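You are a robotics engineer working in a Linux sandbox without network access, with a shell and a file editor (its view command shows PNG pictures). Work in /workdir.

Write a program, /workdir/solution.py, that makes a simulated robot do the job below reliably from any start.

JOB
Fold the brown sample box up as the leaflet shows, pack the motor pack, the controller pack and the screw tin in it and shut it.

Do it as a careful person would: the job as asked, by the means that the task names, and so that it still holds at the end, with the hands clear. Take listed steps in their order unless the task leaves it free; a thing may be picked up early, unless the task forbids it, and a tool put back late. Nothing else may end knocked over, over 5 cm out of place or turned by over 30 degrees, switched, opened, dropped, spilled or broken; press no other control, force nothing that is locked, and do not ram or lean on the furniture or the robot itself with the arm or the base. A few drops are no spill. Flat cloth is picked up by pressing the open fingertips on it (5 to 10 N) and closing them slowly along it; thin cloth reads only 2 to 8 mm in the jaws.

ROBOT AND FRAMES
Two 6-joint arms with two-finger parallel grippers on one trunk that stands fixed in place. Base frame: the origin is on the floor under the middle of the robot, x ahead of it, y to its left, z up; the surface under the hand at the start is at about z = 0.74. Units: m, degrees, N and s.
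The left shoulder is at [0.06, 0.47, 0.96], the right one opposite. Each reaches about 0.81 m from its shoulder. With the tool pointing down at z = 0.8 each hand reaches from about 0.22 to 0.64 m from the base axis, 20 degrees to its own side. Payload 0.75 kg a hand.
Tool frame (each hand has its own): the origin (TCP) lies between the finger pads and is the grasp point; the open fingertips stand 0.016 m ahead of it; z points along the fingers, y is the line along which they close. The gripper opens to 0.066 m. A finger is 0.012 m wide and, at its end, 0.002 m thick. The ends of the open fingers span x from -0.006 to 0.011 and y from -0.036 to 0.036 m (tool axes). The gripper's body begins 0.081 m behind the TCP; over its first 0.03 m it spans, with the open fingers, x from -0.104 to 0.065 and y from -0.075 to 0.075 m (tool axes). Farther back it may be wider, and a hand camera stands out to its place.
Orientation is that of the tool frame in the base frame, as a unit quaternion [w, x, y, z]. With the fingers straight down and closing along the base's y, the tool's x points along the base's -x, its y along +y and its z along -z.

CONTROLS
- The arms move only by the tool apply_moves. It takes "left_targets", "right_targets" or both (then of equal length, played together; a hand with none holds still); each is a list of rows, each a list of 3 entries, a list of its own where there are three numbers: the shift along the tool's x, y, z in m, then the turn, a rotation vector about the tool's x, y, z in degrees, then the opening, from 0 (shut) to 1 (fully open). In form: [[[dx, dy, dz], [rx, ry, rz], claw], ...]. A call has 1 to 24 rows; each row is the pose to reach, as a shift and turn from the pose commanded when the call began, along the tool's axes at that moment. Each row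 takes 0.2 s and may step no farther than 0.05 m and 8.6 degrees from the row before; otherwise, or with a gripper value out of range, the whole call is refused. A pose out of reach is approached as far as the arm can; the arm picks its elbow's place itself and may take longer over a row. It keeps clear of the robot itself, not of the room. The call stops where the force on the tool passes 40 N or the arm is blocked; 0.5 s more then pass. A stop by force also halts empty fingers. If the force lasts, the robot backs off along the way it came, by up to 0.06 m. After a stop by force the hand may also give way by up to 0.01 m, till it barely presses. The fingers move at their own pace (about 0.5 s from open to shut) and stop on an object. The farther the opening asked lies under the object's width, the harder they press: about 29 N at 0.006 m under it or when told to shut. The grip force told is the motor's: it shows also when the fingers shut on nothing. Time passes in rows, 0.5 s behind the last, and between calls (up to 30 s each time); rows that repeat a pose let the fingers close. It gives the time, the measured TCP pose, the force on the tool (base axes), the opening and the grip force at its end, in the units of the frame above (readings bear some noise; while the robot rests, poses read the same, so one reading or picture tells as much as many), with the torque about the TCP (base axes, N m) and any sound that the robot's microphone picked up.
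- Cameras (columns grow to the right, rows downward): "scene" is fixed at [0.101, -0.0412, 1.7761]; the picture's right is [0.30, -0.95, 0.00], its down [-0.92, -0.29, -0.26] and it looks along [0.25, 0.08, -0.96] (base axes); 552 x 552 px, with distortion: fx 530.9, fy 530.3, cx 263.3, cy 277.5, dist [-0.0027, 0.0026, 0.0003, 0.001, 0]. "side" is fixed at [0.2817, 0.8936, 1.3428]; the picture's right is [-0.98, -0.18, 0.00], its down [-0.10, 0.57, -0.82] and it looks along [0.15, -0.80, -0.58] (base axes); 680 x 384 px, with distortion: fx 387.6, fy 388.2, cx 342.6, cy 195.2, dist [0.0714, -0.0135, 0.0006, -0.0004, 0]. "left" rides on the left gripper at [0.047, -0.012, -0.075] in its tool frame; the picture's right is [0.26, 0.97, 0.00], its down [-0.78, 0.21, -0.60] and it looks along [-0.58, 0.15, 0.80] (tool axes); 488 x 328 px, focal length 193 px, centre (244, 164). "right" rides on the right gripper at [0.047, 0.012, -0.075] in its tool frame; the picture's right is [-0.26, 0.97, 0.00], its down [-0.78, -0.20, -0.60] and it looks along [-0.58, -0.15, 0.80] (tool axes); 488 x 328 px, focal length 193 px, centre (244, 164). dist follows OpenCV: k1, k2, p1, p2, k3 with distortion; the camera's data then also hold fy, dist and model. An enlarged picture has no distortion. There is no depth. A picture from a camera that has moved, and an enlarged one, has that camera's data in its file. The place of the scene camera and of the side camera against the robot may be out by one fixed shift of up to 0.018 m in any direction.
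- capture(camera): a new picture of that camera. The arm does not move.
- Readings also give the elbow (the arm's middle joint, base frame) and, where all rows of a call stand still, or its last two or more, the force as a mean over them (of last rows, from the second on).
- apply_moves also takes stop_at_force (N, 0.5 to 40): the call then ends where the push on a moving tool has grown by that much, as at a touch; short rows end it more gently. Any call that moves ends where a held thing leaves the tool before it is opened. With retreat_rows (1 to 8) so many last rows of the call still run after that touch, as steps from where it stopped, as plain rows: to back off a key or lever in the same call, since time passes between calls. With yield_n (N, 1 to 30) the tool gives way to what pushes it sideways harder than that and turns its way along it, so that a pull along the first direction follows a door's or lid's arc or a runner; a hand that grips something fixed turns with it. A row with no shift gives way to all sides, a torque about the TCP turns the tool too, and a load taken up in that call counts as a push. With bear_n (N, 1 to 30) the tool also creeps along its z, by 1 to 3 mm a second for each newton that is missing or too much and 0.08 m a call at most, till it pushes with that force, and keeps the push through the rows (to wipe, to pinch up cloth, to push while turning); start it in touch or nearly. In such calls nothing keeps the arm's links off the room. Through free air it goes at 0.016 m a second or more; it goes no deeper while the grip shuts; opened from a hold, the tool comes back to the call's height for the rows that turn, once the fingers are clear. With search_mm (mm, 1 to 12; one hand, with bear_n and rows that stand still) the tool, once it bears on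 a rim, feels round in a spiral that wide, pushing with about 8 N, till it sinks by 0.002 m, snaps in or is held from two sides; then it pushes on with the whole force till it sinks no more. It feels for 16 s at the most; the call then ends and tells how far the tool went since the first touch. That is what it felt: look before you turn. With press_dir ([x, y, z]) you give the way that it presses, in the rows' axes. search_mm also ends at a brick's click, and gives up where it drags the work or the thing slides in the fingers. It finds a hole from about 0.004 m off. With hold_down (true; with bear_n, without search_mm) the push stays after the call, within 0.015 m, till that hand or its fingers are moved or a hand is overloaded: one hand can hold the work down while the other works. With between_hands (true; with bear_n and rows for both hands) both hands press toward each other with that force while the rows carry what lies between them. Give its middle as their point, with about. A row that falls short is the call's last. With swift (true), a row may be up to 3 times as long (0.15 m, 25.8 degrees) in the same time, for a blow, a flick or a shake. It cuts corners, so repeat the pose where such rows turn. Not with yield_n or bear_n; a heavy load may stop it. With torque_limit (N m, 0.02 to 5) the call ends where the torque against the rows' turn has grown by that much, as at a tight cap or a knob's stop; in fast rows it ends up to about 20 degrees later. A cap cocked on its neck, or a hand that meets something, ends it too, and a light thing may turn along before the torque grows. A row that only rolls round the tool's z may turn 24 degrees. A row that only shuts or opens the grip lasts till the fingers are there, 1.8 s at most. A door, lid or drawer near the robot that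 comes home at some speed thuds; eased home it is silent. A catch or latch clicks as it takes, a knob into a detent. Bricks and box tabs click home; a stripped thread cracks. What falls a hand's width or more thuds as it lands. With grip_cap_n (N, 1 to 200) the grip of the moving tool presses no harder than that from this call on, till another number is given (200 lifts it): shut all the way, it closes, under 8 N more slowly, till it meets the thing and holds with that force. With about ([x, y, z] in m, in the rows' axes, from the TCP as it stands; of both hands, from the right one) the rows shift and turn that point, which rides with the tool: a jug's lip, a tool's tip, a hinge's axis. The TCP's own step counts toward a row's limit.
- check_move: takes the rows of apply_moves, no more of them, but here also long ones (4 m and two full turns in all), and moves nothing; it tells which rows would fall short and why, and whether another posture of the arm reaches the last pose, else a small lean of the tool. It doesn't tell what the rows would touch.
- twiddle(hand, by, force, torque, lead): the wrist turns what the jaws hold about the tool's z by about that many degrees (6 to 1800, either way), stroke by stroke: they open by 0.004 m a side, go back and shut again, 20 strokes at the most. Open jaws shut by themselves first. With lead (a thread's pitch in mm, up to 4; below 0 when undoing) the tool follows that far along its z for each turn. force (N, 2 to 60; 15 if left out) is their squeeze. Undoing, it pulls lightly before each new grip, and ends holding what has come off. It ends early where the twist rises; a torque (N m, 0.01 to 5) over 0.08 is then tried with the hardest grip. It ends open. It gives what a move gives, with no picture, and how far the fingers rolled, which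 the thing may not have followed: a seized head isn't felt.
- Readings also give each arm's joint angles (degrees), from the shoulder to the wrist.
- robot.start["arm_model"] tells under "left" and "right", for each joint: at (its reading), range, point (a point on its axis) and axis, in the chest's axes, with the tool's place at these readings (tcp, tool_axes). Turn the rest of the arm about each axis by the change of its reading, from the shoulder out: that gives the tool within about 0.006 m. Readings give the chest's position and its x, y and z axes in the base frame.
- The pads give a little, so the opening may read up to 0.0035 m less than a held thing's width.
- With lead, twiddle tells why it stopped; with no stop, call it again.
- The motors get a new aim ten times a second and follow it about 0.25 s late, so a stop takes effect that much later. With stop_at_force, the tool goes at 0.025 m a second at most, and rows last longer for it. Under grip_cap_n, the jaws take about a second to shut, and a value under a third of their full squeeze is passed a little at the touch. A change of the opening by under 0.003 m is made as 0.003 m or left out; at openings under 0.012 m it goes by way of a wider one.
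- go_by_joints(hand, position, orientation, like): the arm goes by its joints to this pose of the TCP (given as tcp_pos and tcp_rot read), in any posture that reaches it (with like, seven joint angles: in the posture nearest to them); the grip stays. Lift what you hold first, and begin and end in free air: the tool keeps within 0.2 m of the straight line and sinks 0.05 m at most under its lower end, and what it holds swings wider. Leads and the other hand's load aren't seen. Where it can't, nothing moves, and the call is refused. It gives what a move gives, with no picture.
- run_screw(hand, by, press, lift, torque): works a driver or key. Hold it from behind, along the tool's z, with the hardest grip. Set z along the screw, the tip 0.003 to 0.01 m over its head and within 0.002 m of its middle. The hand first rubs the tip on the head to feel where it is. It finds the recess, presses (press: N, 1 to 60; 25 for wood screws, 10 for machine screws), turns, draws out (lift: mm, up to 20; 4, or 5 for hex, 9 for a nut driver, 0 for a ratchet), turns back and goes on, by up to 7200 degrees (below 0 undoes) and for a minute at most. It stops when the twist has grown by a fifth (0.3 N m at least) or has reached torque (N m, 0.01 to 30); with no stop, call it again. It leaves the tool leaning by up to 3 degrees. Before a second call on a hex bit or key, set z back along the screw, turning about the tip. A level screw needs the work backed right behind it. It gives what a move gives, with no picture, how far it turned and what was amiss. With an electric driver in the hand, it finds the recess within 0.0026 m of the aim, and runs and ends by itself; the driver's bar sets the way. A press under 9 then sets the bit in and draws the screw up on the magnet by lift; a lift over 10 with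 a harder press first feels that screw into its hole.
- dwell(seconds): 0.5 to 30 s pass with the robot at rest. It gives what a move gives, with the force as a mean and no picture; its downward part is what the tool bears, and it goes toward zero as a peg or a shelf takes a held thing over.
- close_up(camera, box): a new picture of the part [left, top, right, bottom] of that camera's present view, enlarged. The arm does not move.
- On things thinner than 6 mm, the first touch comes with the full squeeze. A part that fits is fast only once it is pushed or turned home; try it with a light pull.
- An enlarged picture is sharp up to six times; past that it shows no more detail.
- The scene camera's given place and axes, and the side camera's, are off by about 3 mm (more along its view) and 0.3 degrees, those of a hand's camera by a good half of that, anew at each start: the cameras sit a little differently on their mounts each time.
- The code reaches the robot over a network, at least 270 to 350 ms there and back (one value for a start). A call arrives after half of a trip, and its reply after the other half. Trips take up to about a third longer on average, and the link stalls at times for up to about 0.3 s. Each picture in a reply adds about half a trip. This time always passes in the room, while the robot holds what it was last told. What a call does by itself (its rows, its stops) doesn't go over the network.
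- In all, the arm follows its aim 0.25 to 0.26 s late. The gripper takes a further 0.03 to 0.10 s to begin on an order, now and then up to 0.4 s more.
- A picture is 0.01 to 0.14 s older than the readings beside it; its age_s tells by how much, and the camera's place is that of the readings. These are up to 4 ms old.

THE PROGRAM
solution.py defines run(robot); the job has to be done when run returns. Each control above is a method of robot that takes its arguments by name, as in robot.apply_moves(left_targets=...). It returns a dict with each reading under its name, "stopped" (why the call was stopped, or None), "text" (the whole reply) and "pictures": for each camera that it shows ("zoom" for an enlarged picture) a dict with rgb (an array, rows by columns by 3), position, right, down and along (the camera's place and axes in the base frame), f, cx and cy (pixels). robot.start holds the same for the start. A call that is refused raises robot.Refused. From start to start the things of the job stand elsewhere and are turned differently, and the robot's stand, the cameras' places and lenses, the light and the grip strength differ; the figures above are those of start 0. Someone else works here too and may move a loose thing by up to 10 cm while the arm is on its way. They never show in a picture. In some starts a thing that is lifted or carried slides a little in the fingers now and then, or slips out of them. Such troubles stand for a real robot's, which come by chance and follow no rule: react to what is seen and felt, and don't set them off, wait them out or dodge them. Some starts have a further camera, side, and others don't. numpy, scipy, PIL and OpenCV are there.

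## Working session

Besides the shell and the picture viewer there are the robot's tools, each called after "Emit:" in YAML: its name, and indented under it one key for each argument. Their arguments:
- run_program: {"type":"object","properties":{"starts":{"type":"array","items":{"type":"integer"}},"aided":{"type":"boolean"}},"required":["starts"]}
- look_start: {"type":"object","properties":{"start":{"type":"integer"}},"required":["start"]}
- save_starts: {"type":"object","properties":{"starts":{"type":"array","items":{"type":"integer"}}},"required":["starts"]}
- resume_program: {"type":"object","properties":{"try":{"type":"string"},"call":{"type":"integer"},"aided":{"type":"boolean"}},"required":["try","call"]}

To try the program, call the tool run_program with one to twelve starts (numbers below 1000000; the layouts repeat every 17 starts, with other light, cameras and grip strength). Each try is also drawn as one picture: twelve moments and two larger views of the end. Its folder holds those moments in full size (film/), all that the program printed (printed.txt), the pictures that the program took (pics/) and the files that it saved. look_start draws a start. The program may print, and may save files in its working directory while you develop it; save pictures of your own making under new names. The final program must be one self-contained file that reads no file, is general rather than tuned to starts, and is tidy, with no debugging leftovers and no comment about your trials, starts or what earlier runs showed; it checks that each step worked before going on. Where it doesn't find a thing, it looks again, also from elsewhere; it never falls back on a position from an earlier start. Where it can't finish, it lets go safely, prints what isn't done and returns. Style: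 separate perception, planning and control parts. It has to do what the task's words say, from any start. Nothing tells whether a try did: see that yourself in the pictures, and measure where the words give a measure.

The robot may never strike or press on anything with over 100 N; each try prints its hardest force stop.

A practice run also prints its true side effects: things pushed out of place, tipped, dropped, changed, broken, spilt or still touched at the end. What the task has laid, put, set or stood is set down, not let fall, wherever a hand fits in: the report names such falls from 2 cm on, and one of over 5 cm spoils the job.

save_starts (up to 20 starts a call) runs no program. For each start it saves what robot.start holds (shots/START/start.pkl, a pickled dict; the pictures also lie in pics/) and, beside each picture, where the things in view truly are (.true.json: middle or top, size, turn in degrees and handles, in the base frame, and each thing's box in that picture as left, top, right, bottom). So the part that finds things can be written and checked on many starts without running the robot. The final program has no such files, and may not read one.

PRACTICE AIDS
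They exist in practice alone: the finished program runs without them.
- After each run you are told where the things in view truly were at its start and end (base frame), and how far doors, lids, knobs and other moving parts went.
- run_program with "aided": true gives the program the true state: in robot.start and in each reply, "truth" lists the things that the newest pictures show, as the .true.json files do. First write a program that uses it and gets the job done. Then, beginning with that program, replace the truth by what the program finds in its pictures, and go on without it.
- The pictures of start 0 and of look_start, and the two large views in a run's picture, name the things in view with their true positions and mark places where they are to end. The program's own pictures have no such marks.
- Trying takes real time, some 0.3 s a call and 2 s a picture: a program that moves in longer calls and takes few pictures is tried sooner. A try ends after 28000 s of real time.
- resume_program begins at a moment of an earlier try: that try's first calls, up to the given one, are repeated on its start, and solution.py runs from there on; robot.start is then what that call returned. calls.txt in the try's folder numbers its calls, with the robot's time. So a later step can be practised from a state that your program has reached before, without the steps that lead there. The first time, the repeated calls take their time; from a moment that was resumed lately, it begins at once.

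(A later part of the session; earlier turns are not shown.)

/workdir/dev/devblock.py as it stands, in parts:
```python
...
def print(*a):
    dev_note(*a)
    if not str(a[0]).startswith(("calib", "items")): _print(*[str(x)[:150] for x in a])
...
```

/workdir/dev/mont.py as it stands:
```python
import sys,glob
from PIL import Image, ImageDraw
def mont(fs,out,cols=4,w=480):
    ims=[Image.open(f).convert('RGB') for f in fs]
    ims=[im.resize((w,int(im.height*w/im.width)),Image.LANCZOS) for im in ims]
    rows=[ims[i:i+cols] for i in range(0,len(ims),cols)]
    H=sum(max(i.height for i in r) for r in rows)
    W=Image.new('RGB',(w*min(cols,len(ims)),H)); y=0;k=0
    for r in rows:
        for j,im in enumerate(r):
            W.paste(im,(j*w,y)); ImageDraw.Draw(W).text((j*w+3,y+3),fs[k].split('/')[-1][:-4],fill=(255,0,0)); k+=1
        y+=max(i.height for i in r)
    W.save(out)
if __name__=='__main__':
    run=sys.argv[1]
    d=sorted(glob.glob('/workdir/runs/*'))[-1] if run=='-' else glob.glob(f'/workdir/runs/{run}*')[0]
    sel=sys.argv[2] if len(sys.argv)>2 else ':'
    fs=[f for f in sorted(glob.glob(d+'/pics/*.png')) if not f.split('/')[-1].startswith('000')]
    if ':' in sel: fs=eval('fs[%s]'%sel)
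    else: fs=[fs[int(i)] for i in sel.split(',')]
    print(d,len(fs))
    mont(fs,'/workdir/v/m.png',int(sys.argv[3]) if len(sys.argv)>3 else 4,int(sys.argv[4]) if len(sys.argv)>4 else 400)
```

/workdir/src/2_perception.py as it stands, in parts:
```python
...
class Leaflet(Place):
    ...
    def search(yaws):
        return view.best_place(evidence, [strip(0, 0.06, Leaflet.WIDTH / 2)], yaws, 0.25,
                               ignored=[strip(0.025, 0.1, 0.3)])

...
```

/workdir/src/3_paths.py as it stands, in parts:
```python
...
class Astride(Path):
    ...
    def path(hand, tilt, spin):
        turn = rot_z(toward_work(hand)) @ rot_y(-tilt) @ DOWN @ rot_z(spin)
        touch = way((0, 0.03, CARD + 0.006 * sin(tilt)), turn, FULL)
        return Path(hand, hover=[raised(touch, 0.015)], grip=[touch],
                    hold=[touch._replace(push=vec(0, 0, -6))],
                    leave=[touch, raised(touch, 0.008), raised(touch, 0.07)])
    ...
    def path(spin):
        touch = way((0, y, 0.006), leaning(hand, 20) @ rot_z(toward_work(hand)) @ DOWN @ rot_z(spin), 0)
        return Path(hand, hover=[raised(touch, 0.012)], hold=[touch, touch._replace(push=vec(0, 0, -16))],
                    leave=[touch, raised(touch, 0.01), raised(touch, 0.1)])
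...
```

```bash
cd /workdir; cat > dev/lg.py <<'EOF'
import sys,glob,re
# usage: lg.py run start stage [maxlines] [regex-exclude]
run,st,stage=sys.argv[1:4]; mx=int(sys.argv[4]) if len(sys.argv)>4 else 60
ex=sys.argv[5] if len(sys.argv)>5 else 'travel|park'
for s in st.split(','):
    f=glob.glob(f'/workdir/runs/{run}*_start{s}/log.txt')[0]; print('==',s)
    on=stage=='-'; n=0
    for l in open(f):
        if ' STAGE ' in l and stage!='-': on=stage in l
        if on and (not re.search(ex,l) or 'STOP' in l or re.search(r'[A-Z]=',l)):
            l=re.sub(r'hand \[[^\]]*\]','',l.rstrip()); l=re.sub(r'\s+',' ',l).replace('[ ','[').replace('roll_front_wall/','').replace('work_on_ears/','')
            print(l[:170]); n+=1
            if n>=mx: break
EOF
python3 dev/lg.py 057 3,5,0 "front wall" 26
```

```text
== 3
243 STAGE front wall clock 505.7 real 803 cpu 15
249 LOOK [0.391 -0.043 -5.796] vs true [1.7 -5. ] -0.8 tilt 0 326/331 []
250 lift/stand r lag [-1 1 -2] F [3 2 0] op 63.7/0
251 lift/stand r lag [0 1 0] F [-1 0 5] op 65.8/0 STOP stopped in row 8 (right hand): the force on the tool passed its limit at 42 N (the readings are from after the stop
251 front wall, attempt 1: a move was stopped: stopped in row 8 (right hand): the force on the tool passed its limit at 42 N (the readings are from after the stop); the c
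252 clear_hands/withdraw r lag [15 14 32] F [0 0 -3] op 66.0/0
257 LOOK [0.391 -0.043 -5.655] vs true [2.2 -4.5] -0.7 tilt 0 313/317 []
262 LOOK [0.391 -0.043 -5.688] vs true [2.1 -4.5] -0.7 tilt 0 332/335 []
263 lift/stand r lag [1 -1 -1] F [1 4 -2] op 66.0/0
264 lift/stand r lag [1 0 1] F [3 3 31] op 66.0/0
265 fold_up/lift r lag [1 -3 1] F [-2 -4 30] op 64.4/8
266 fold_up/lift r lag [2 -3 0] F [-4 -10 28] op 58.2/7 WT=15 IW=16 NFE=97
267 fold_up/lift r lag [7 1 -3] F [0 -6 26] op 46.0/0 WT=0 IW=1 NS=81 NFE=114
268 lift/release r lag [4 -2 2] F [5 3 6] op 66.0/0 NS=74 NFE=76
269 lift/release r lag [3 -2 0] F [2 2 -2] op 66.0/0
271 LOOK [0.385 -0.039 -3.662] vs true [1. -4.6] -0.7 tilt 0 333/339 [('inner wall', 1, 0.9)]
272 lift/stand r lag [4 -1 1] F [3 2 -2] op 66.0/0
273 lift/stand r lag [3 -2 1] F [2 2 32] op 66.0/0
274 fold_up/lift r lag [3 -3 1] F [-1 -4 30] op 63.0/7
275 fold_up/lift r lag [3 -4 1] F [-4 -9 28] op 58.2/7 WT=14 IW=17 NS=77 NFE=98
276 fold_up/lift r lag [9 2 0] F [-2 -10 26] op 41.6/0 WT=0 IW=3 NS=92 NFE=106
277 lift/release r lag [2 0 2] F [3 4 7] op 66.0/0 NS=77 NFE=76
278 lift/release r lag [0 -3 -2] F [0 1 -2] op 66.0/0
280 LOOK [0.371 -0.03 -0.205] vs true [1.5 -5.1] -0.2 tilt 0 328/334 [('inner wall', 3, 2.9)]
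281 lift/stand r lag [2 0 1] F [3 4 -2] op 66.0/0
282 lift/stand r lag [1 1 1] F [4 3 32] op 66.0/0
== 5
187 STAGE front wall clock 394.9 real 629 cpu 13
193 LOOK [0.392 -0.017 5.4 ] vs true [5.7 0.4] 0.4 tilt 0 309/320 []
194 lift/stand r lag [1 1 -1] F [1 0 2] op 65.9/0
195 lift/stand r lag [-1 -1 -2] F [3 2 27] op 66.1/0
196 fold_up/lift r lag [0 -3 -2] F [-1 -2 27] op 63.9/7
197 fold_up/lift r lag [-2 -4 -3] F [-7 -13 31] op 58.0/6 WT=15 IW=16 NFE=97
198 fold_up/lift r lag [-1 -4 -2] F [-5 -10 32] op 56.0/7 WT=10 IW=38 NFE=123
199 lift/release r lag [0 -1 -2] F [1 3 7] op 66.1/0 WT=0 IW=16 NS=72 NFE=75
200 lift/release r lag [0 -1 -2] F [3 2 -2] op 66.1/0
202 LOOK [0.392 -0.015 5.348] vs true [6.4 0.9] 0.3 tilt 0 302/308 [('inner wall', 16, 15.5)]
203 withdraw r lag [2 -1 0] F [0 0 -2] op 66.1/0
207 LOOK [0.392 -0.015 5.342] vs true [6.4 0.8] 0.3 tilt 0 335/349 []
208 pinch/grip l lag [-4 0 -2] F [-3 3 2] op 12.1/1
209 pinch/shut l lag [-2 -1 -2] F [-2 2 1] op 3.2/3 NS=87
210 hold l lag [-2 1 -6] F [1 -3 10] op 2.0/27 NS=90
215 LOOK [0.391 -0.015 5.887] vs true [6.1 0.3] -0.1 tilt 0 329/358 []
216 approach/hover r lag [2 -1 0] F [-2 -1 2] op 0.0/20
217 lift r lag [2 -4 -2] F [0 -2 -3] op 0.0/19 FW=42 WT=10 IW=31 NFE=85
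218 lift r lag [0 -1 1] F [-5 -4 3] op 60.7/0 FW=85 WT=7 IW=27 FS=72 FFE=88 NFE=89
219 over r lag [5 -1 4] F [7 1 0] op 46.6/1 FW=90 WT=17 IW=42 FS=91 FFE=90
220 down r lag [6 2 9] F [3 1 4] op 34.9/0 FW=86 WT=22 IW=116 FS=89
221 round r lag [0 -4 -2] F [-4 -5 3] op 25.4/2 FW=90 WT=17 IW=133
222 pinch r lag [1 2 2] F [5 6 -2] op 14.8/17 WT=36 IW=130
223 leave r lag [0 0 2] F [0 0 -2] op 26.3/0 FW=51 WT=15 IW=77 FS=75 FFE=76 NFE=86
224 leave l lag [-3 1 -3] F [0 0 -3] op 29.9/0 NS=77 NFE=77
227 LOOK [0.391 -0.011 6.242] vs true [6.1 0.7] 0.2 tilt 0 367/371 [('front wall', 51, 50.9)]
== 0
247 STAGE front wall clock 506.1 real 838 cpu 15
253 LOOK [0.389 -0.049 1.963] vs true [3.3 1.2] -0.0 tilt 0 295/315 []
254 lift/stand r lag [-2 1 -1] F [1 0 1] op 64.8/0
255 lift/stand r lag [-2 0 -1] F [3 3 31] op 65.1/0
256 fold_up/lift r lag [-2 -2 -1] F [0 -3 27] op 63.6/6
257 fold_up/lift r lag [-2 -5 -2] F [-6 -14 31] op 54.4/6 WT=14 IW=15 NFE=90
258 fold_up/lift r lag [-2 -4 -2] F [-7 -14 31] op 53.3/7 WT=12 IW=35 NFE=120
259 lift/release r lag [-6 2 -1] F [1 4 6] op 64.0/1 WT=0 IW=13 NS=74 NFE=74
260 lift/release r lag [-4 2 -2] F [0 0 -3] op 64.0/0
262 LOOK [0.391 -0.044 1.76 ] vs true [3.1 1.4] -0.2 tilt 0 285/295 [('inner wall', 13, 13.4)]
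263 withdraw r lag [-3 3 0] F [0 0 -2] op 64.0/0
267 LOOK [0.391 -0.044 1.754] vs true [3.2 1.4] -0.2 tilt 0 271/282 []
268 pinch/grip l lag [3 0 0] F [-3 3 2] op 11.8/1
269 pinch/shut l lag [4 0 0] F [-2 4 2] op 1.9/26 NS=90
270 hold l lag [5 0 0] F [-1 2 16] op 1.9/26
275 LOOK [0.397 -0.044 2.079] vs true [3.5 1. ] 0.1 tilt 0 348/362 []
276 approach/hover r lag [-1 2 -1] F [-4 0 1] op 0.0/23
277 lift r lag [3 -4 0] F [0 -3 -3] op 0.0/23 FW=42 WT=11 IW=29 NFE=85
278 lift r lag [1 -3 1] F [-4 -3 2] op 59.9/0 FW=85 WT=7 IW=24 FS=71 FFE=88 NFE=89
279 over r lag [6 -3 4] F [6 0 0] op 46.2/4 FW=90 WT=21 IW=36 FS=88 FFE=90
280 down r lag [6 2 9] F [3 2 4] op 34.0/1 FW=88 WT=93 IW=41 FS=89
281 round r lag [1 -3 1] F [-4 -5 6] op 27.4/4 WT=98 IW=48
282 pinch r lag [3 0 4] F [6 4 -1] op 10.4/23 FW=90 WT=70 IW=106
283 leave r lag [1 -1 2] F [0 2 -3] op 25.5/0 IW=108
284 leave l lag [5 -1 -1] F [0 0 -3] op 30.0/0
287 LOOK [0.398 -0.044 2.211] vs true [2.8 2.2] 0.2 tilt 0 299/303 [('front wall', 90, 89.8)]
```

```bash
cd /workdir; for s in 0 9 2 4 11 5 3 7 10 1 6; do echo "== $s"; python3 dev/lg.py 057 $s "front wall" 400 | grep -E "^[0-9]+ (hold|lift|over|down|round|pinch|leave) [lr]|attempt" | head -9 | cut -c1-120; done
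```

```text
== 0
270 hold l lag [5 0 0] F [-1 2 16] op 1.9/26
277 lift r lag [3 -4 0] F [0 -3 -3] op 0.0/23 FW=42 WT=11 IW=29 NFE=85
278 lift r lag [1 -3 1] F [-4 -3 2] op 59.9/0 FW=85 WT=7 IW=24 FS=71 FFE=88 NFE=89
279 over r lag [6 -3 4] F [6 0 0] op 46.2/4 FW=90 WT=21 IW=36 FS=88 FFE=90
280 down r lag [6 2 9] F [3 2 4] op 34.0/1 FW=88 WT=93 IW=41 FS=89
281 round r lag [1 -3 1] F [-4 -5 6] op 27.4/4 WT=98 IW=48
282 pinch r lag [3 0 4] F [6 4 -1] op 10.4/23 FW=90 WT=70 IW=106
283 leave r lag [1 -1 2] F [0 2 -3] op 25.5/0 IW=108
284 leave l lag [5 -1 -1] F [0 0 -3] op 30.0/0
== 9
346 hold l lag [2 0 -1] F [-1 -2 11] op 1.9/33
353 lift r lag [2 -3 0] F [-1 -2 -3] op 0.0/26 FW=39 WT=12 IW=30 NFE=85
354 lift r lag [-3 1 1] F [-5 -2 2] op 59.8/0 FW=85 WT=8 IW=23 FS=70 FFE=88 NFE=89
355 over r lag [7 -3 5] F [4 -2 3] op 46.2/3 FW=90 WT=21 IW=33 FS=80 FFE=92
356 down r lag [7 3 13] F [4 2 3] op 36.9/1 FW=87 WT=88 IW=45 FS=89 FFE=89
357 round r lag [2 -2 3] F [-4 -6 6] op 27.3/4 WT=97 IW=48
358 pinch r lag [4 1 5] F [6 5 -2] op 9.3/26 FW=90 WT=70 IW=109
359 leave r lag [2 -1 2] F [-1 0 -3] op 26.4/0
360 leave l lag [-1 -1 -1] F [0 0 -2] op 29.8/0
== 2
222 hold l lag [0 -1 -1] F [-1 1 14] op 2.0/29
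229 lift r lag [2 -3 -1] F [-1 -3 -2] op 0.0/24 FW=41 WT=12 IW=29 NFE=85
230 lift r lag [0 -1 0] F [-5 -3 1] op 60.1/0 FW=86 WT=7 IW=22 FFE=88 NFE=89
231 over r lag [7 -3 4] F [7 1 0] op 48.0/1 FW=90 WT=22 IW=32 FS=86 FFE=91
232 down r lag [7 2 10] F [3 2 4] op 35.9/1 FW=88 WT=97 IW=35 FS=90
233 round r lag [3 -2 4] F [-5 -5 7] op 25.7/4 IW=46
234 pinch r lag [4 1 6] F [5 3 -2] op 12.9/29 WT=74 IW=96
235 leave r lag [-1 0 1] F [0 0 -2] op 25.7/0 FW=50 WT=56 IW=49 FS=79 FFE=79 NFE=87
236 leave l lag [-1 -1 0] F [0 0 -2] op 30.0/0 FS=78 NS=76 NFE=80
== 4
346 front wall, attempt 1: a move was stopped: stopped in row 8 (right hand): the force on the tool passed its limit at 
406 front wall, attempt 2: the inner wall does not stay up
432 hold l lag [0 -2 2] F [0 1 11] op 2.1/25
438 lift r lag [3 -3 1] F [-1 -3 -2] op 0.0/22 FW=42 WT=11 IW=30 NFE=85
439 lift r lag [-2 1 2] F [-4 -4 2] op 59.7/1 FW=86 WT=8 IW=25 FS=72 FFE=88 NFE=89
440 over r lag [7 -3 4] F [4 -1 0] op 46.5/4 FW=90 WT=23 IW=38 FS=87 FFE=90
441 down r lag [6 3 11] F [2 2 4] op 34.8/1 FW=87 WT=88 IW=48 FS=90
442 round r lag [0 0 0] F [-1 0 2] op 26.2/3 WT=97 IW=51 STOP stopped in row 22 (right hand): the held thing left the to
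443 pinch r lag [3 3 9] F [5 5 -1] op 18.2/21 WT=95 IW=64
== 11
300 hold l lag [-1 -3 1] F [0 -1 14] op 1.9/26
307 lift r lag [2 -6 -1] F [0 -4 -2] op 0.0/21 FW=40 WT=13 IW=30 NFE=84
308 lift r lag [1 -3 1] F [-3 -4 1] op 59.4/0 FW=84 WT=9 IW=24 FS=70 FFE=87 NFE=89
309 over r lag [7 -4 4] F [6 1 0] op 47.2/1 FW=90 WT=23 IW=34 FS=87 FFE=90
310 down r lag [6 1 9] F [3 3 3] op 36.0/0 FW=88 WT=95 IW=39 FS=90
311 round r lag [2 -4 3] F [-5 -6 7] op 27.4/4 WT=98 IW=45
312 pinch r lag [4 0 5] F [6 4 -1] op 12.3/25 WT=73 IW=100
313 leave r lag [0 0 2] F [0 0 -2] op 24.3/1 FW=50 WT=55 IW=51 FS=79 FFE=80 NFE=86
314 leave l lag [-2 0 1] F [0 0 -2] op 30.0/0 FS=77 NS=76 NFE=80
== 5
210 hold l lag [-2 1 -6] F [1 -3 10] op 2.0/27 NS=90
217 lift r lag [2 -4 -2] F [0 -2 -3] op 0.0/19 FW=42 WT=10 IW=31 NFE=85
218 lift r lag [0 -1 1] F [-5 -4 3] op 60.7/0 FW=85 WT=7 IW=27 FS=72 FFE=88 NFE=89
219 over r lag [5 -1 4] F [7 1 0] op 46.6/1 FW=90 WT=17 IW=42 FS=91 FFE=90
220 down r lag [6 2 9] F [3 1 4] op 34.9/0 FW=86 WT=22 IW=116 FS=89
221 round r lag [0 -4 -2] F [-4 -5 3] op 25.4/2 FW=90 WT=17 IW=133
222 pinch r lag [1 2 2] F [5 6 -2] op 14.8/17 WT=36 IW=130
223 leave r lag [0 0 2] F [0 0 -2] op 26.3/0 FW=51 WT=15 IW=77 FS=75 FFE=76 NFE=86
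224 leave l lag [-3 1 -3] F [0 0 -3] op 29.9/0 NS=77 NFE=77
== 3
251 front wall, attempt 1: a move was stopped: stopped in row 8 (right hand): the force on the tool passed its limit at 
297 hold l lag [1 0 -2] F [0 0 15] op 2.1/21
304 lift r lag [4 -4 -3] F [-1 -2 -4] op 0.0/17 FW=41 WT=10 IW=36 NFE=84
305 lift r lag [2 -2 0] F [-5 -3 1] op 60.5/0 FW=83 WT=7 IW=32 FS=72 FFE=87 NFE=89
306 over r lag [7 -2 3] F [6 1 0] op 46.5/1 FW=90 WT=14 IW=49 FS=90 FFE=90
307 down r lag [7 2 8] F [3 2 2] op 37.0/1 FW=87 WT=11 IW=125 FS=88
308 round r lag [0 -3 -2] F [-6 -6 1] op 27.4/2 FW=90 WT=9 IW=139
309 pinch r lag [2 2 2] F [6 5 -2] op 15.9/18 WT=34 IW=131 FS=90
310 leave r lag [2 -1 3] F [2 1 -1] op 27.1/0 FW=51 WT=15 IW=81 FS=75 FFE=76 NFE=86
== 7
210 hold l lag [1 0 -1] F [0 0 15] op 1.9/33
216 lift r lag [2 -4 1] F [0 -3 -4] op 0.0/24 FW=43 WT=10 IW=31 NFE=86
217 lift r lag [0 1 2] F [-5 -3 2] op 60.3/0 FW=87 WT=7 IW=27 FS=70 FFE=88 NFE=89
218 over r lag [7 -2 6] F [7 1 0] op 46.6/1 FW=90 WT=18 IW=42 FS=90 FFE=90
219 down r lag [7 1 8] F [4 2 2] op 34.8/1 FW=86 IW=119
220 round r lag [-1 -3 -1] F [-4 -6 3] op 27.0/3 FW=89 WT=15 IW=133
221 pinch r lag [2 2 5] F [4 4 -2] op 11.8/22 WT=43 IW=128
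222 leave r lag [0 0 3] F [0 0 -2] op 27.0/0 FW=51 WT=19 IW=78 FS=75 FFE=76 NFE=87
223 leave l lag [1 0 0] F [0 0 -2] op 30.0/0 NS=76 NFE=77
== 10
248 hold l lag [2 -1 1] F [0 -1 13] op 2.0/27
255 lift r lag [3 -4 -2] F [-1 -4 -2] op 0.0/19 FW=39 WT=11 IW=33 NS=88 NFE=84
256 lift r lag [-2 1 0] F [-3 -2 2] op 60.5/0 FW=86 WT=7 IW=27 FS=73 FFE=88 NFE=89
257 over r lag [7 -1 4] F [6 0 -1] op 47.3/1 FW=90 WT=20 IW=40 FS=90 FFE=90
258 down r lag [7 2 10] F [3 2 4] op 35.0/0 FW=86 IW=118 NS=90
259 round r lag [0 -3 -2] F [-4 -6 3] op 25.5/3 FW=90 WT=16 IW=134
260 pinch r lag [3 1 2] F [5 5 -3] op 13.0/19 WT=42 IW=128
261 leave r lag [1 -1 0] F [-1 0 -2] op 25.7/0 FW=52 WT=20 IW=78 FS=79 FFE=79 NFE=87
262 leave l lag [0 -1 1] F [0 -1 -2] op 30.0/0 NS=77 NFE=77
== 1
229 hold l lag [2 0 0] F [-1 0 15] op 1.9/27
236 lift r lag [2 -4 -2] F [-1 -4 -2] op 0.0/21 FW=43 WT=10 IW=29 NFE=85
237 lift r lag [1 -1 0] F [-4 -4 2] op 59.5/0 FW=86 WT=7 IW=25 FS=71 FFE=88 NFE=89
238 over r lag [6 -2 4] F [7 1 0] op 47.8/0 FW=90 WT=22 IW=38 FS=89 FFE=90
239 down r lag [8 1 10] F [4 0 4] op 34.7/2 FW=85 WT=32 IW=107
240 round r lag [-1 -3 -2] F [-5 -6 4] op 25.7/3 FW=89 WT=26 IW=125
241 pinch r lag [1 1 2] F [4 3 -3] op 10.2/27 FW=91 WT=49
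242 leave r lag [-1 -1 1] F [-1 0 -2] op 26.4/0 FW=52 WT=23 IW=74 FS=76 FFE=78 NFE=87
243 leave l lag [2 2 0] F [0 0 -2] op 29.9/0 NS=73 NFE=78
== 6
229 hold l lag [0 -1 1] F [1 -1 16] op 2.0/24
236 lift r lag [3 -4 -2] F [-2 -2 -3] op 0.0/18 FW=39 WT=11 IW=34 NFE=84
237 lift r lag [0 0 0] F [-5 -3 1] op 60.0/0 FW=84 WT=7 IW=27 FS=70 FFE=87 NFE=89
238 over r lag [8 -4 6] F [5 1 0] op 46.4/0 FW=90 WT=14 IW=39 FS=82 FFE=91
239 down r lag [15 5 25] F [3 2 10] op 36.8/2 FW=87 WT=12 IW=94 FS=81 FFE=89
239 front wall, attempt 1: the finger is caught on the front wall
251 hold l lag [-1 -1 -1] F [-1 2 13] op 2.0/24
257 lift r lag [1 -1 0] F [-1 0 -3] op 0.0/17
258 lift r lag [0 0 0] F [-4 -2 1] op 60.4/0 FW=49 FS=72
```

```bash
cd /workdir; grep -n "def " dev/sk.py | head -50; sed -n '/def roll/,/^def [a-q]/p' dev/sk.py | head -80
```

```text
5:def tframe(b):
13:def locate(b):
15:def feasible(b,h,wps):
22:def up(w,dz,g=None): return (w[0]+[0,0,dz],w[1],w[2] if g is None else g,np.zeros(3))
23:def travel(b,h,w,clear=.09):
30:def park(b,h): travel(b,h,PARK[h])
32:def grasp_R(az,tilt):
35:def pick(b,h,c,az,tilt,width):
41:def place(b,h,held,c,turn,floor=0.,lift=.03,opening=1.):
50:def drag(b,F,G,at=(0,.03),h='left',f=6):
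59:def gap(a,th,phi,L):
63:def rest(th): return max(0,.555*th-4.7)
66:    def __init__(s,b,h,F,hinge,az,L,flip=None,roll=44,name=None):
72:    def R(s,phi): return Rz(s.az)@Ry(-phi)@DOWN@Rz(90*s.sg)
73:    def w(s,phi,op,claw=None,f=0,dz=0,bias=0):
75:    def face(s,phi,r,claw,dx=0):
77:    def mv(s,wp,**k):
81:    def op(s): return s.b.last[s.h+'_opening']
82:    def tip(s,side): return Rz(-s.az)@(s.F.tip(s.b,s.h,A(.002,side*s.sg*s.op()/2,.016))-s.H*1000)
83:    def st(s,*t):
86:    def hover(s,phi):
89:    def press(s,phi,f):
91:    def release(s,f=9):
95:    def lift(s,f=23,bias=6):
104:    def shift(s,a):
106:    def rebase(s,d,th):
108:    def stick(s,th0,lead,roll):
116:    def turn(s,th0,goal,f=20,bias=3):
132:    def flatten(s,th0,f=20,bias=3,low=5):
137:    def relook(s):
139:    def above(s):
141:    def fold(s,goal):
147:def mv(b,**k):
149:def ear_grip(b,h,F,sx,sy,goal=125,dwell=0,r=.036,press=0):
151:    def w(t,flip,z=.02,claw=0.,dx=0):
159:def carry(b,h,F,G,sx,Y=0.):
160:    def w(F,flip,z=.02,claw=0.,dx=0): return F.w([sx*(.0915+dx),Y,z],DOWN@Rz(flip),claw/.066,F=[0,0,0])
167:def sound(r): return [l for l in r['text'].split('\n') if not l.startswith(('left','right','chest','clock'))]
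168:def anchor(b,h,F,p,R,f=18):
171:def chain(fw,top,r=36):
175:def grip_side(b,h,F,sx,Y=.03,tilt=25,f=10,cap=25):
176:    def w(flip,z=.016,claw=0.,dx=0,f=0): return F.w([sx*(.0915+dx),Y,z],Rx(-tilt if h=='left' else tilt)@DOWN@Rz(flip),claw/.066,F=[0,0,-f])
181:def let_go(b,h,claw=.03):
183:def front(b,F,h='right',T=45,X=-.03):
184:    def w(y,z,t,op,flip,claw=None):
187:    def pinch(fw,top,s,fl,claw=None):
189:    def path(fl):
202:def other(h): return 'left' if h=='right' else 'right'
203:def lean(h,p,t):
205:def hold(b,h,F,p,f=16,tilt=20):
def roll_path(F,sx,fl,T=45,X0=0,XB=64):
    sg=1 if fl==0 else -1
    def w(B,t,rho,op,claw=None,f=(0,0,0)):
        R=Rx(t)@Rz(sx*rho)@DOWN@Rz(fl); low=-np.sign(R[2,0]) if rho>0 else 0
        return F.w([sx*B[0]/1000,B[1]/1000-.0765,B[2]/1000],R,(op if claw is None else claw)/66,A(.002+low*.005*min(1,rho/20),sg*op/2000,.016),F=f)
    def ab(B,Q,claw=None,f=(0,0,0)):
        d=A(*B)-Q; D=np.hypot(d[1],d[2]); return w(B,np.degrees(np.arctan2(d[2],d[1])),np.degrees(np.arctan2(-d[0],D)),min(66,np.linalg.norm(d)),claw,f)
    c=lambda fw,top,r=36,X=XB:(X,*chain(fw,top,r)[0])
    def side(top,X,dy,dz,f,fw=89):
        B=c(fw,top); return ab(B,A(X,B[1]-dy,B[2]-dz),f=f)
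    def pinch(fw,top,s,f=(0,0,0),claw=None): return ab(c(fw,top),A(XB,*chain(fw,top)[1](s)),claw,f)
    B=c(86,147)
    return [[w((X0,-115,14),T,0,0)],
      [w((X0,y,z),T,0,0) for y,z in((-113,2.5),(-99,2.5),(-94,20),(-85,36),(-64,62),(-38,82))],
      [w((X0+25,-12,90),T,20,20),w(c(88,30,38),T,50,60)],
      [side(45,116,24,27,(0,1,-1)),side(60,116,24,29,(0,1,-2)),side(70,114,24,29,(0,1,-2))],
      [side(72,X,24,29,(0,1,-2)) for X in(108,102,96,91)],
      [side(90,91,24,29,(-sx,0,-3)),side(110,91,24,27,(-sx,0,-3))],
      [side(130,91,21,21,(-sx,0,-3),88),side(147,91,18,16,(-sx,-1,-3),86)],
      [ab(B,A(*Q),f=(0,-2,-3)) for Q in((99,8,10),(101,-4,9),(99,-14,9),(85,-16,9),(XB,-14,12))],
      [pinch(88,152,16,(0,0,-2))],[pinch(89,166,16,(0,0,-1))],[pinch(90,180,14,claw=4)]]
def front(b,F,sx=1,h='right'):
```

```bash
cd /workdir; python3 dev/lg.py 057 0,9 "front wall" 400 | grep -A16 -E "^[0-9]+ leave l" | cut -c1-130; python3 dev/mont.py 057_start5 0:1 >/dev/null; ls runs/057_start5/film | head -20
```

```text
284 leave l lag [5 -1 -1] F [0 0 -3] op 30.0/0
287 LOOK [0.398 -0.044 2.211] vs true [2.8 2.2] 0.2 tilt 0 299/303 [('front wall', 90, 89.8)]
291 LOOK [0.398 -0.044 2.223] vs true [2.8 2.2] 0.2 tilt 0 268/273 []
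292 grip r lag [-4 -1 -3] F [2 2 0] op 19.6/0
293 shut r lag [-5 -2 -3] F [-4 -2 2] op 8.1/29 NBE=73
294 press r lag [-4 -2 -4] F [-1 0 9] op 8.5/16
295 press r lag [-4 -2 -4] F [-1 -1 8] op 8.9/9
296 press r lag [-4 -2 -4] F [-2 0 9] op 8.9/9
297 press r lag [-4 -2 -4] F [-1 0 9] op 8.9/6
298 press r lag [-4 -2 -4] F [-2 0 8] op 8.9/4
299 leave r lag [-2 -2 -1] F [-1 0 -2] op 25.2/0
303 LOOK [0.397 -0.04 2.537] vs true [2.3 1.3] -0.5 tilt 0 291/307 []
304 approach/hover r lag [1 -1 -1] F [-2 -4 0] op 28.1/0
305 grip r lag [0 0 -2] F [-1 0 1] op 20.4/0
306 shut r lag [0 0 -3] F [1 1 5] op 8.1/29 WT=74 IW=106
307 press r lag [0 0 -3] F [0 -1 8] op 8.9/16
308 press r lag [0 0 -3] F [1 0 7] op 8.9/9
--
360 leave l lag [-1 -1 -1] F [0 0 -2] op 29.8/0
363 LOOK [0.397 -0.034 -5.081] vs true [1.8 2.3] 0.9 tilt 0 291/298 [('front wall', 90, 89.8)]
367 LOOK [0.397 -0.034 -5.123] vs true [1.6 2.3] 0.9 tilt 0 262/268 []
368 grip r lag [-1 -1 -1] F [-1 0 1] op 20.1/0
369 shut r lag [0 -3 -2] F [1 2 5] op 8.4/33
370 press r lag [0 -3 -2] F [1 1 9] op 8.7/18
371 press r lag [0 -3 -2] F [1 2 8] op 8.7/11 WT=72
372 press r lag [0 -3 -2] F [0 2 9] op 9.0/7
373 press r lag [0 -3 -2] F [1 1 9] op 9.0/7
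374 press r lag [0 -3 -2] F [2 1 10] op 9.0/3
375 leave r lag [1 -3 -1] F [0 0 -2] op 25.4/0 WT=75 IW=104
379 LOOK [0.397 -0.031 -4.972] vs true [2. 1.8] 1.0 tilt 0 306/321 []
380 approach/hover r lag [-1 -2 -2] F [-3 -4 1] op 28.5/0
381 grip r lag [-3 0 -1] F [0 0 2] op 19.5/0
382 shut r lag [-3 -1 -2] F [0 -2 6] op 8.4/33
383 press r lag [-3 -1 -2] F [0 -1 8] op 8.7/18
384 press r lag [-3 -1 -2] F [1 -1 9] op 8.7/11
00_0s.png
01_38s.png
02_60s.png
03_97s.png
04_142s.png
05_191s.png
06_242s.png
07_340s.png
08_486s.png
09_604s.png
10_653s.png
11_756s.png
```

```bash
cd /workdir; sed -n '/^def front(b,F,sx/,$p' dev/sk.py | cut -c1-220 | head -50; grep -n "" runs/057_start5/calls.txt | sed -n 185,190p | cut -c1-150
```

```text
def front(b,F,sx=1,h='right'):
    sc={f:feasible(b,h,sum(roll_path(F,sx,f),[])) for f in(0,180)}; fl=max(sc,key=lambda f:sc[f][0]); print(sc)
    b.arm[h].off=TIP; P=roll_path(F,sx,fl); travel(b,h,P[0][0])
    for i,seg in enumerate(P):
        last=i==len(P)-1
        r=b.move(**{h:seg},step=.006,ang=4,hold=3*last,grip_cap_n=25 if last else 200)
        if i==0: b.learn(h)
        e=b.err(h); print(b.n,i,e,b.force(h).round(),b.last[h+'_opening'],sound(r),' '.join(x for x in b.ang().split() if 'BE' not in x))
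        if r['stopped'] or np.abs(e).max()>14: break
    b.zoom_at('side',F.P([0.05,-.06,.03]),.08)
    p,R=b.aim(h); b.move(**{h:[(p,R,.4)]*3+[(p+[0,-.005,.09],R,.4)]}); print(b.ang())

# ---------------------------------------------------------------- lid
def u2(a): return A(cd(a),sd(a))
def n2(a): return A(sd(a),-cd(a))
def on_back(be,s,out=1.5): return A(76.5,1.5)+s*u2(be)+out*n2(be)
def on_lid(be,la,s,out=1.5): return on_back(be,49.2,0)+s*u2(be+la)+out*n2(be+la)
def on_flap(be,la,th,r,out=1.5): return on_lid(be,la,142.7,0)+r*u2(be+la+th)+out*n2(be+la+th)
def yz(p,X=0.): return A(X,p[0]/1000,p[1]/1000)
def lidang(b): return ' '.join(x for x in b.ang().split() if x[:2] not in('LF','RF','FW','IW','WT','LS','RS'))
def choose(b,h,paths,need=4):
    best=None
    for k,P in paths:
        m=feasible(b,h,sum(P,[]))[0]
        if m>need: print('chose',k,round(m)); return P
    raise Plan('no variant')
def pinch_front(b,F,h='right',X=.03):
    def w(z,claw,fl,t,f=0): return F.w([X,-.0735,z],Ry(-t)@DOWN@Rz(fl),claw/66,F=[0,0,-f])
    P=choose(b,h,(((fl,t),[[w(.07,30,fl,t)],[w(.02,30,fl,t),w(.02,18,fl,t)],[w(.02,0,fl,t)],[w(.02,0,fl,t,6)]]) for t in(0,12) for fl in(0,180)))
    b.arm[h].off=TIP; travel(b,h,P[0][0]); mv(b,**{h:P[0]}); b.learn(h); mv(b,**{h:P[1]},grip_cap_n=200); mv(b,**{h:P[2]},grip_cap_n=18); mv(b,**{h:P[3]})
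def raise_path(F,th0,fl,X,rho,top):
    def w(be,la,th,claw=0,r=14,out=0): return F.w(yz(on_flap(be,la,th,r,out),X),Rx(be+la+th-90)@Ry(-rho)@DOWN@Rz(fl),claw/66,F=[0,0,0])
    def leg(a,c,n): return [w(*(A(*a)+(A(*c)-A(*a))*t)) for t in np.linspace(0,1,n)[1:]]
    k=[(0,0,th0),(3,30,th0-15),(5,64,th0-20),(top-12,12,th0-20),(top*.55-4,28,th0-10)]
    return [[w(0,0,th0,24,70,-3)],[w(0,0,th0,24,out=-3),w(0,0,th0,12),w(0,0,th0,12)],[w(0,0,th0)],leg(k[0],k[1],6)+leg(k[1],k[2],7),leg(k[2],k[3],12),leg(k[3],k[4],8),[w(*k[4],20)]*3+[w(*k[4],20,70)]]
def raise_lid(b,F,th0,h='left'):
    P=choose(b,h,(((top,rho,fl),raise_path(F,th0,fl,-.04,rho,top)) for top in(97,87,77) for rho in(0,15) for fl in(0,180)))
    b.arm[h].off=TIP; travel(b,h,P[0][0]); mv(b,**{h:P[0]}); b.learn(h)
    for seg,k in zip(P[1:],(dict(grip_cap_n=200),dict(grip_cap_n=14),{},{},{},{})):
        r=b.move(**{h:seg},step=.015,ang=5,**k); print(b.n,b.err(h),b.force(h).round(),b.last[h+'_opening'],r['stopped'],lidang(b))
def straddle(F,Ap,Bp,fl,X,rho,f=(0,0,0)):
    d=Bp-Ap; op=min(np.hypot(*d),66); T=np.degrees(np.arctan2(-d[1],d[0])); sg=-1 if fl==0 else 1
    return F.w(yz(Ap,X),Rx(-T)@Ry(-rho)@DOWN@Rz(fl),op/66,A(.002,sg*op/2000,.016),F=f)
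def push_path(F,fl,X,rho,be0,la0):
    S=lambda a,c,f=(0,0,0):straddle(F,a,c,fl,X,rho,f)
    def free(be,la,s,out,T=66,f=0): a=on_lid(be,la,s,out); return S(a,a+40*A(cd(T),-sd(T)),(0,-f,0))
    def both(la,s,fb=4.,fz=2,z=38): return S(on_lid(90,la,s,2.5),on_back(90,z,2.5),(0,-fb,-fz))
    return [[free(be0,la0,140,30)],[free(be0,la0,118,14),free(be0+8,la0+3,118,2.5),free(40,24,118,2.5),free(55,28,110,2.5,f=.5),free(70,28,70,2.5,f=1),free(82,28,40,2.5,f=2),both(35,28,4,1)],[both(40,30),both(46,36),both
       [both(69,52,1.5)],[both(70,52,5)],[both(77,52,5,3)],[both(82,52,2,5)],[both(88,52,1)],[free(90,70,52,25,35)]]
def shut(b,F,be0,la0,th0):
185:185 390.8 s close_up
186:186 391.3 s capture
187:187 394.9 s apply_moves
188:188 399.8 s apply_moves
189:189 405.9 s apply_moves
190:190 410.3 s apply_moves
```

```bash
cd /workdir; for s in 0 9; do python3 dev/lg.py 057 $s "front wall" 400 | tail -n 22 | grep -E "WT=|IW=|heard|STAGE|shut|leave" | cut -c1-130; done; for s in 0 9; do python3 dev/lg.py 057 $s "ears tucked" 400 | grep -E "=|heard|STAGE|hold" | cut -c1-130; done
```

```text
299 leave r lag [-2 -2 -1] F [-1 0 -2] op 25.2/0
306 shut r lag [0 0 -3] F [1 1 5] op 8.1/29 WT=74 IW=106
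309 press r lag [0 0 -3] F [2 2 8] op 8.9/6 WT=77 IW=103
311 press r lag [0 0 -4] F [1 0 7] op 9.2/3 WT=79 IW=101
312 leave r lag [0 0 -2] F [1 -1 -2] op 25.5/0 NS=89
319 shut r lag [-6 3 -3] F [0 -1 5] op 8.1/29
322 press r lag [-6 3 -3] F [1 0 8] op 9.2/6 heard: click, click
325 leave r lag [-4 5 0] F [-1 0 -1] op 24.4/0 IW=99
375 leave r lag [1 -3 -1] F [0 0 -2] op 25.4/0 WT=75 IW=104
382 shut r lag [-3 -1 -2] F [0 -2 6] op 8.4/33
385 press r lag [-3 -1 -2] F [0 -1 8] op 9.0/7 WT=77
386 press r lag [-3 -1 -2] F [0 0 8] op 9.0/7 IW=103
387 press r lag [-3 -1 -2] F [1 1 7] op 9.3/4 WT=79 IW=101
388 leave r lag [-3 0 -1] F [0 0 -2] op 24.8/0
395 shut r lag [-1 4 -1] F [1 1 3] op 8.1/33 heard: click, click
401 leave r lag [-2 3 1] F [0 -1 -2] op 24.8/0 IW=99
== 0
325 STAGE ears tucked clock 674.0 real 1189 cpu 17
331 hold r lag [1 -1 -3] F [-2 -1 19] op 65.9/0
336 sweep l lag [2 9 -1] F [-10 10 4] op 5.6/29 FS=92 FBE=172
337 leave l lag [2 4 1] F [0 -1 -2] op 48.5/0 FBE=92
344 sweep l lag [3 7 -3] F [-3 5 0] op 5.9/29 NS=90 NBE=172
345 leave l lag [0 0 -2] F [0 0 -2] op 47.4/0 NBE=92
== 9
401 STAGE ears tucked clock 892.9 real 1384 cpu 28
407 hold r lag [0 -4 -4] F [2 -1 18] op 65.7/0
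412 sweep l lag [1 7 -1] F [-9 11 6] op 6.5/33 FS=92 FBE=172
413 leave l lag [1 1 -1] F [0 0 -2] op 47.7/0 FBE=93
420 sweep l lag [3 7 -2] F [1 2 -3] op 5.6/33 NBE=172
421 leave l lag [0 0 0] F [-2 0 -2] op 48.0/0 NBE=93
```

```bash
cd /workdir; ls -t dev v | head -40 | tr '\n' ' '; grep -l "inner\|IW" runs/*/solution.py 2>/dev/null | tail -3; ls runs/057_start5 runs/050* | tr '\n' ' '; python3 - <<'EOF'
import glob
fs=sorted(glob.glob('/workdir/runs/057_start5/pics/*.png')); print(len(fs)); print([f.split('/')[-1][:-4] for f in fs[-50:]])
EOF
```

```text
dev: lg.py devblock.py t_plan.py t_survey.py load.py __pycache__ sk.py core.py plot.py dry.py chain2d.py outline.py kin.py lib.py vis.py mont.py  v: m.png m2.png leaf.png scenes12.png scenes6.png scenes0.png runs/057_start7/solution.py
runs/057_start8/solution.py
runs/057_start9/solution.py
runs/050_start0: calls.txt cams.pkl film film.png pics printed.txt solution.py state.pkl  runs/057_start5: calls.txt check0.pkl check1.pkl check2.pkl check3.pkl check4.pkl film film.png log.txt looks.pkl pics printed.txt solution.py 112
['195_left', '198_zoom', '199_left', '203_zoom', '204_right', '209_zoom', '210_right', '214_zoom', '215_right', '220_zoom', '221_right', '228_zoom', '229_right', '238_zoom', '239_right', '243_zoom', '244_left', '252_zoom', '253_right', '265_zoom', '266_right', '269_zoom', '270_right', '277_zoom', '278_scene', '281_zoom', '282_left', '287_zoom', '288_left', '293_zoom', '294_left', '300_zoom', '301_right', '312_zoom', '315_zoom', '316_left', '323_zoom', '324_right', '336_zoom', '337_scene', '340_right', '347_right', '352_zoom', '353_left', '359_zoom', '360_left', '364_zoom', '365_left', '371_zoom', '372_right']
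```

```bash
cd /workdir; python3 - <<'EOF'
import sys; sys.path.insert(0,'dev')
from mont import mont
d='/workdir/runs/057_start5/pics/'
mont([d+n+'.png' for n in ['209_zoom','210_right','220_zoom','221_right','238_zoom','239_right']],'/workdir/v/m.png',3,520)
EOF
```

```text
(no output)
```

View /workdir/v/m.png

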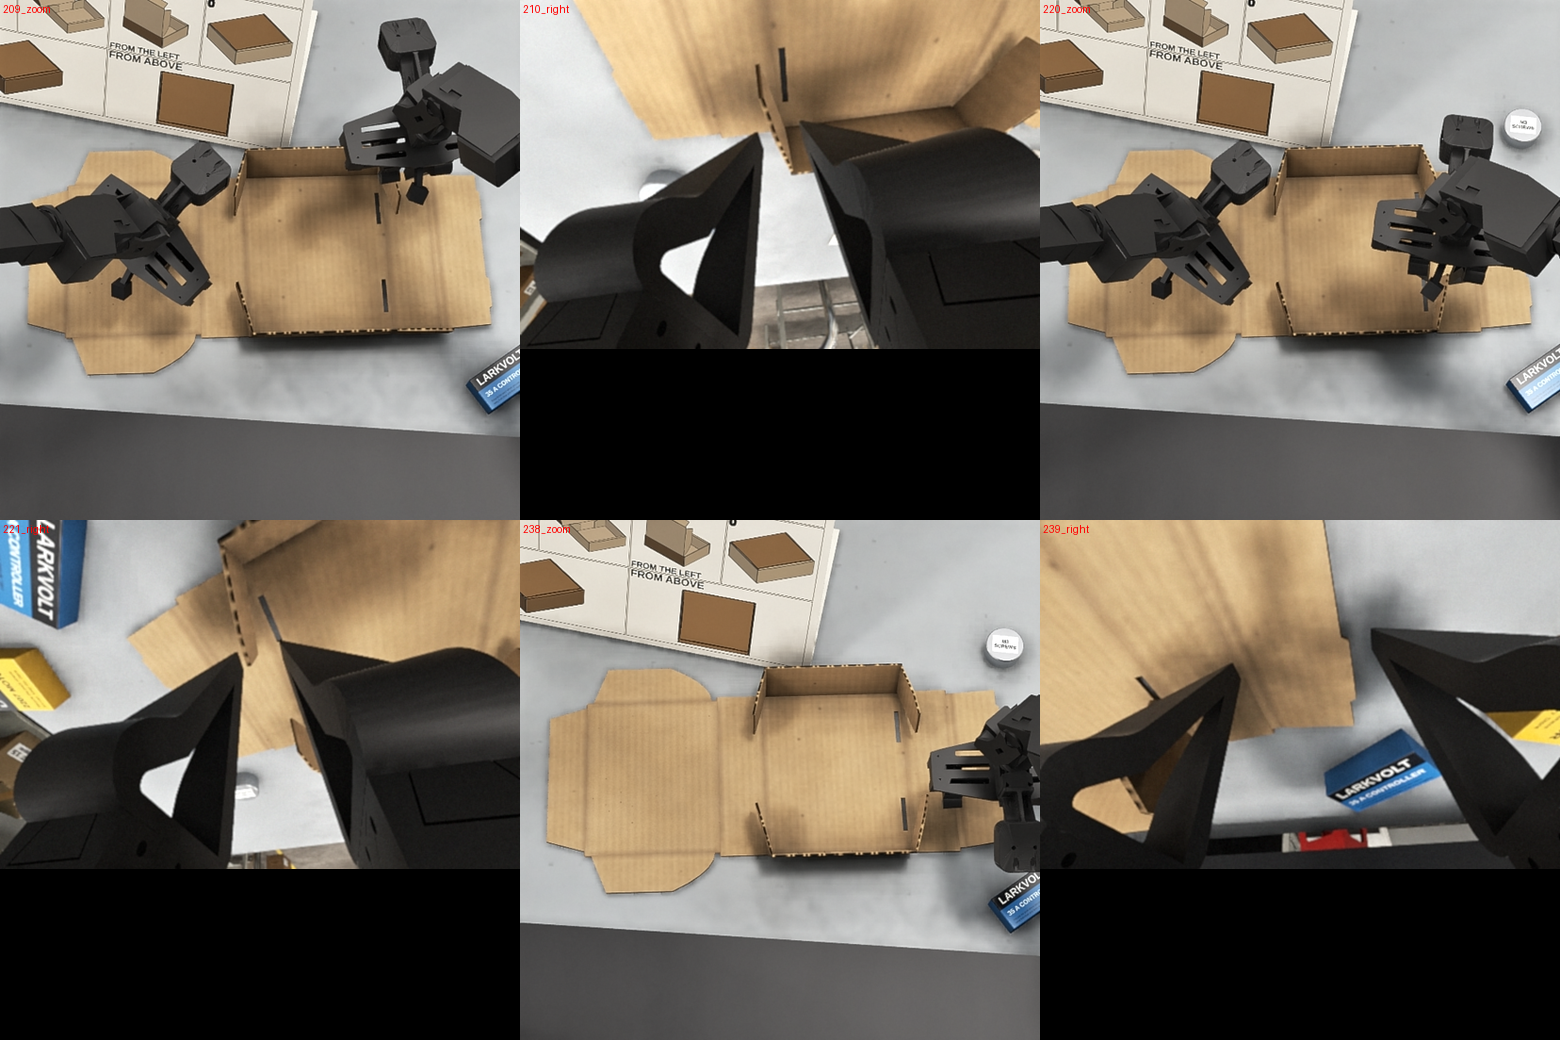

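```bash
cd /workdir; python3 dev/lg.py 057 0,10 "back ears" 16 'zzz' | cut -c1-150; python3 dev/lg.py 057 2 "near side" 200 | grep -B7 -A3 STOP | cut -c1-140
```

```text
== 0
113 STAGE back ears clock 240.8 real 360 cpu 10
115 travel/travel l lag [3 2 -1] F [-1 4 0] op 45.1/0
116 travel/travel l lag [1 0 0] F [0 -1 1] op 45.1/0
118 LOOK [0.382 0.16 24.765] vs true [2.8 1.2] -0.2 tilt 0 304/316 []
119 pinch/grip l lag [0 1 0] F [-2 4 1] op 11.8/0
120 pinch/shut l lag [2 1 0] F [-2 3 1] op 2.2/15 NS=90
121 make_room/move_box l lag [3 2 0] F [-3 6 1] op 2.2/16
122 move_box/leave l lag [-1 2 0] F [0 -1 -2] op 30.3/0 NS=79
124 LOOK [0.393 -0.037 0.727] vs true [2.6 1.9] -0.3 tilt 0 322/376 []
125 travel/travel r lag [12 14 34] F [-2 -4 30] op 0.0/23
126 travel/travel r lag [0 1 0] F [0 0 -2] op 0.0/23 STOP stopped in row 4 (left hand): the force on the tool passed its limit at 40 N (the readings a
126 back ears, attempt 1: a move was stopped: stopped in row 4 (left hand): the force on the tool passed its limit at 40 N (the readings are from afte
127 clear_hands/withdraw r lag [5 4 14] F [0 -2 -2] op 15.9/0
128 clear_hands/withdraw l lag [-5 35 -83] F [0 -1 -1] op 46.2/0
129 travel/travel r lag [5 5 15] F [-1 0 -3] op 15.9/0
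129 the right hand is not clear: the robot refused a call: it found no way there; nothing moved
== 10
123 STAGE back ears clock 263.6 real 386 cpu 11
125 travel/travel l lag [1 1 -1] F [-2 2 -2] op 53.5/0
126 travel/travel l lag [1 0 -1] F [-1 1 1] op 44.5/0
127 travel/travel l lag [0 1 0] F [0 0 2] op 44.5/0
129 LOOK [0.447 0.183 13.804] vs true [9.4 -0.8] -0.2 tilt 0 355/379 []
130 pinch/grip l lag [0 -1 0] F [-3 3 1] op 11.5/0
131 pinch/shut l lag [1 -1 0] F [-2 1 1] op 2.2/14 NS=90
132 make_room/move_box l lag [1 -1 0] F [-2 3 2] op 2.2/14
133 make_room/move_box l lag [1 -1 0] F [-2 5 2] op 2.2/14
134 move_box/leave l lag [0 -1 1] F [1 -1 -2] op 30.2/0 NS=76
136 LOOK [0.402 -0.019 -9.657] vs true [8.7 0.2] -0.7 tilt 0 323/347 []
137 travel/travel r lag [13 17 42] F [-1 -5 32] op 0.0/22
138 travel/travel r lag [0 0 0] F [0 1 -3] op 0.0/21 STOP stopped in row 4 (left hand): the force on the tool passed its limit at 40 N (the readings a
138 back ears, attempt 1: a move was stopped: stopped in row 4 (left hand): the force on the tool passed its limit at 40 N (the readings are from afte
139 clear_hands/withdraw r lag [3 4 12] F [0 0 -2] op 16.0/0
140 clear_hands/withdraw l lag [-4 31 -70] F [0 0 -2] op 46.2/0
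== 2
94 STAGE near side clock 192.7 real 286 cpu 11
99 LOOK [0.377 0.136 -12.7 ] vs true [4.9 -0.1] 0.3 tilt 0 407/412 []
100 lift/stand l lag [0 0 0] F [0 -1 1] op 65.9/0
101 lift/stand l lag [1 0 2] F [0 1 36] op 65.9/0
102 fold_up/lift l lag [0 0 0] F [0 -1 0] op 64.4/1 STOP stopped in row 2 (left hand): the force on the tool passed its limit at 43 N (the r
102 near side, attempt 1: a move was stopped: stopped in row 2 (left hand): the force on the tool passed its limit at 43 N (the readings are
103 clear_hands/withdraw l lag [10 -9 23] F [0 1 -2] op 65.9/0
107 LOOK [0.378 0.136 -12.622] vs true [4.8 -0.2] 0.4 tilt 0 361/365 []
--
123 fold_up/turn l lag [4 -1 0] F [-3 4 26] op 45.6/5 NS=85
124 turn/release l lag [2 0 2] F [3 -4 6] op 65.9/1 NS=43
125 turn/release l lag [1 1 0] F [2 -2 -3] op 65.9/0
127 LOOK [0.378 0.134 -13.091] vs true [5. -0.6] -0.1 tilt 0 348/359 [('near side', 43, 42.7)]
128 turn/stand l lag [0 0 0] F [-2 2 1] op 65.9/0
129 turn/stand l lag [2 -1 2] F [-4 2 28] op 65.5/0
130 fold_up/turn l lag [3 -1 0] F [-4 4 25] op 43.3/0 NS=81
131 fold_up/turn l lag [0 0 0] F [0 0 3] op 13.3/1 NS=134 STOP stopped in row 14 (left hand): the held thing left the tool; the commanded po
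132 turn/release l lag [-8 1 14] F [3 -3 -2] op 65.5/0 NS=67
133 turn/release l lag [-2 -6 22] F [3 -2 -2] op 65.5/0
135 LOOK [0.396 0.126 -13.341] vs true [4.4 -0.8] -0.3 tilt 0 328/335 [('near side', 67, 66.9)]
```

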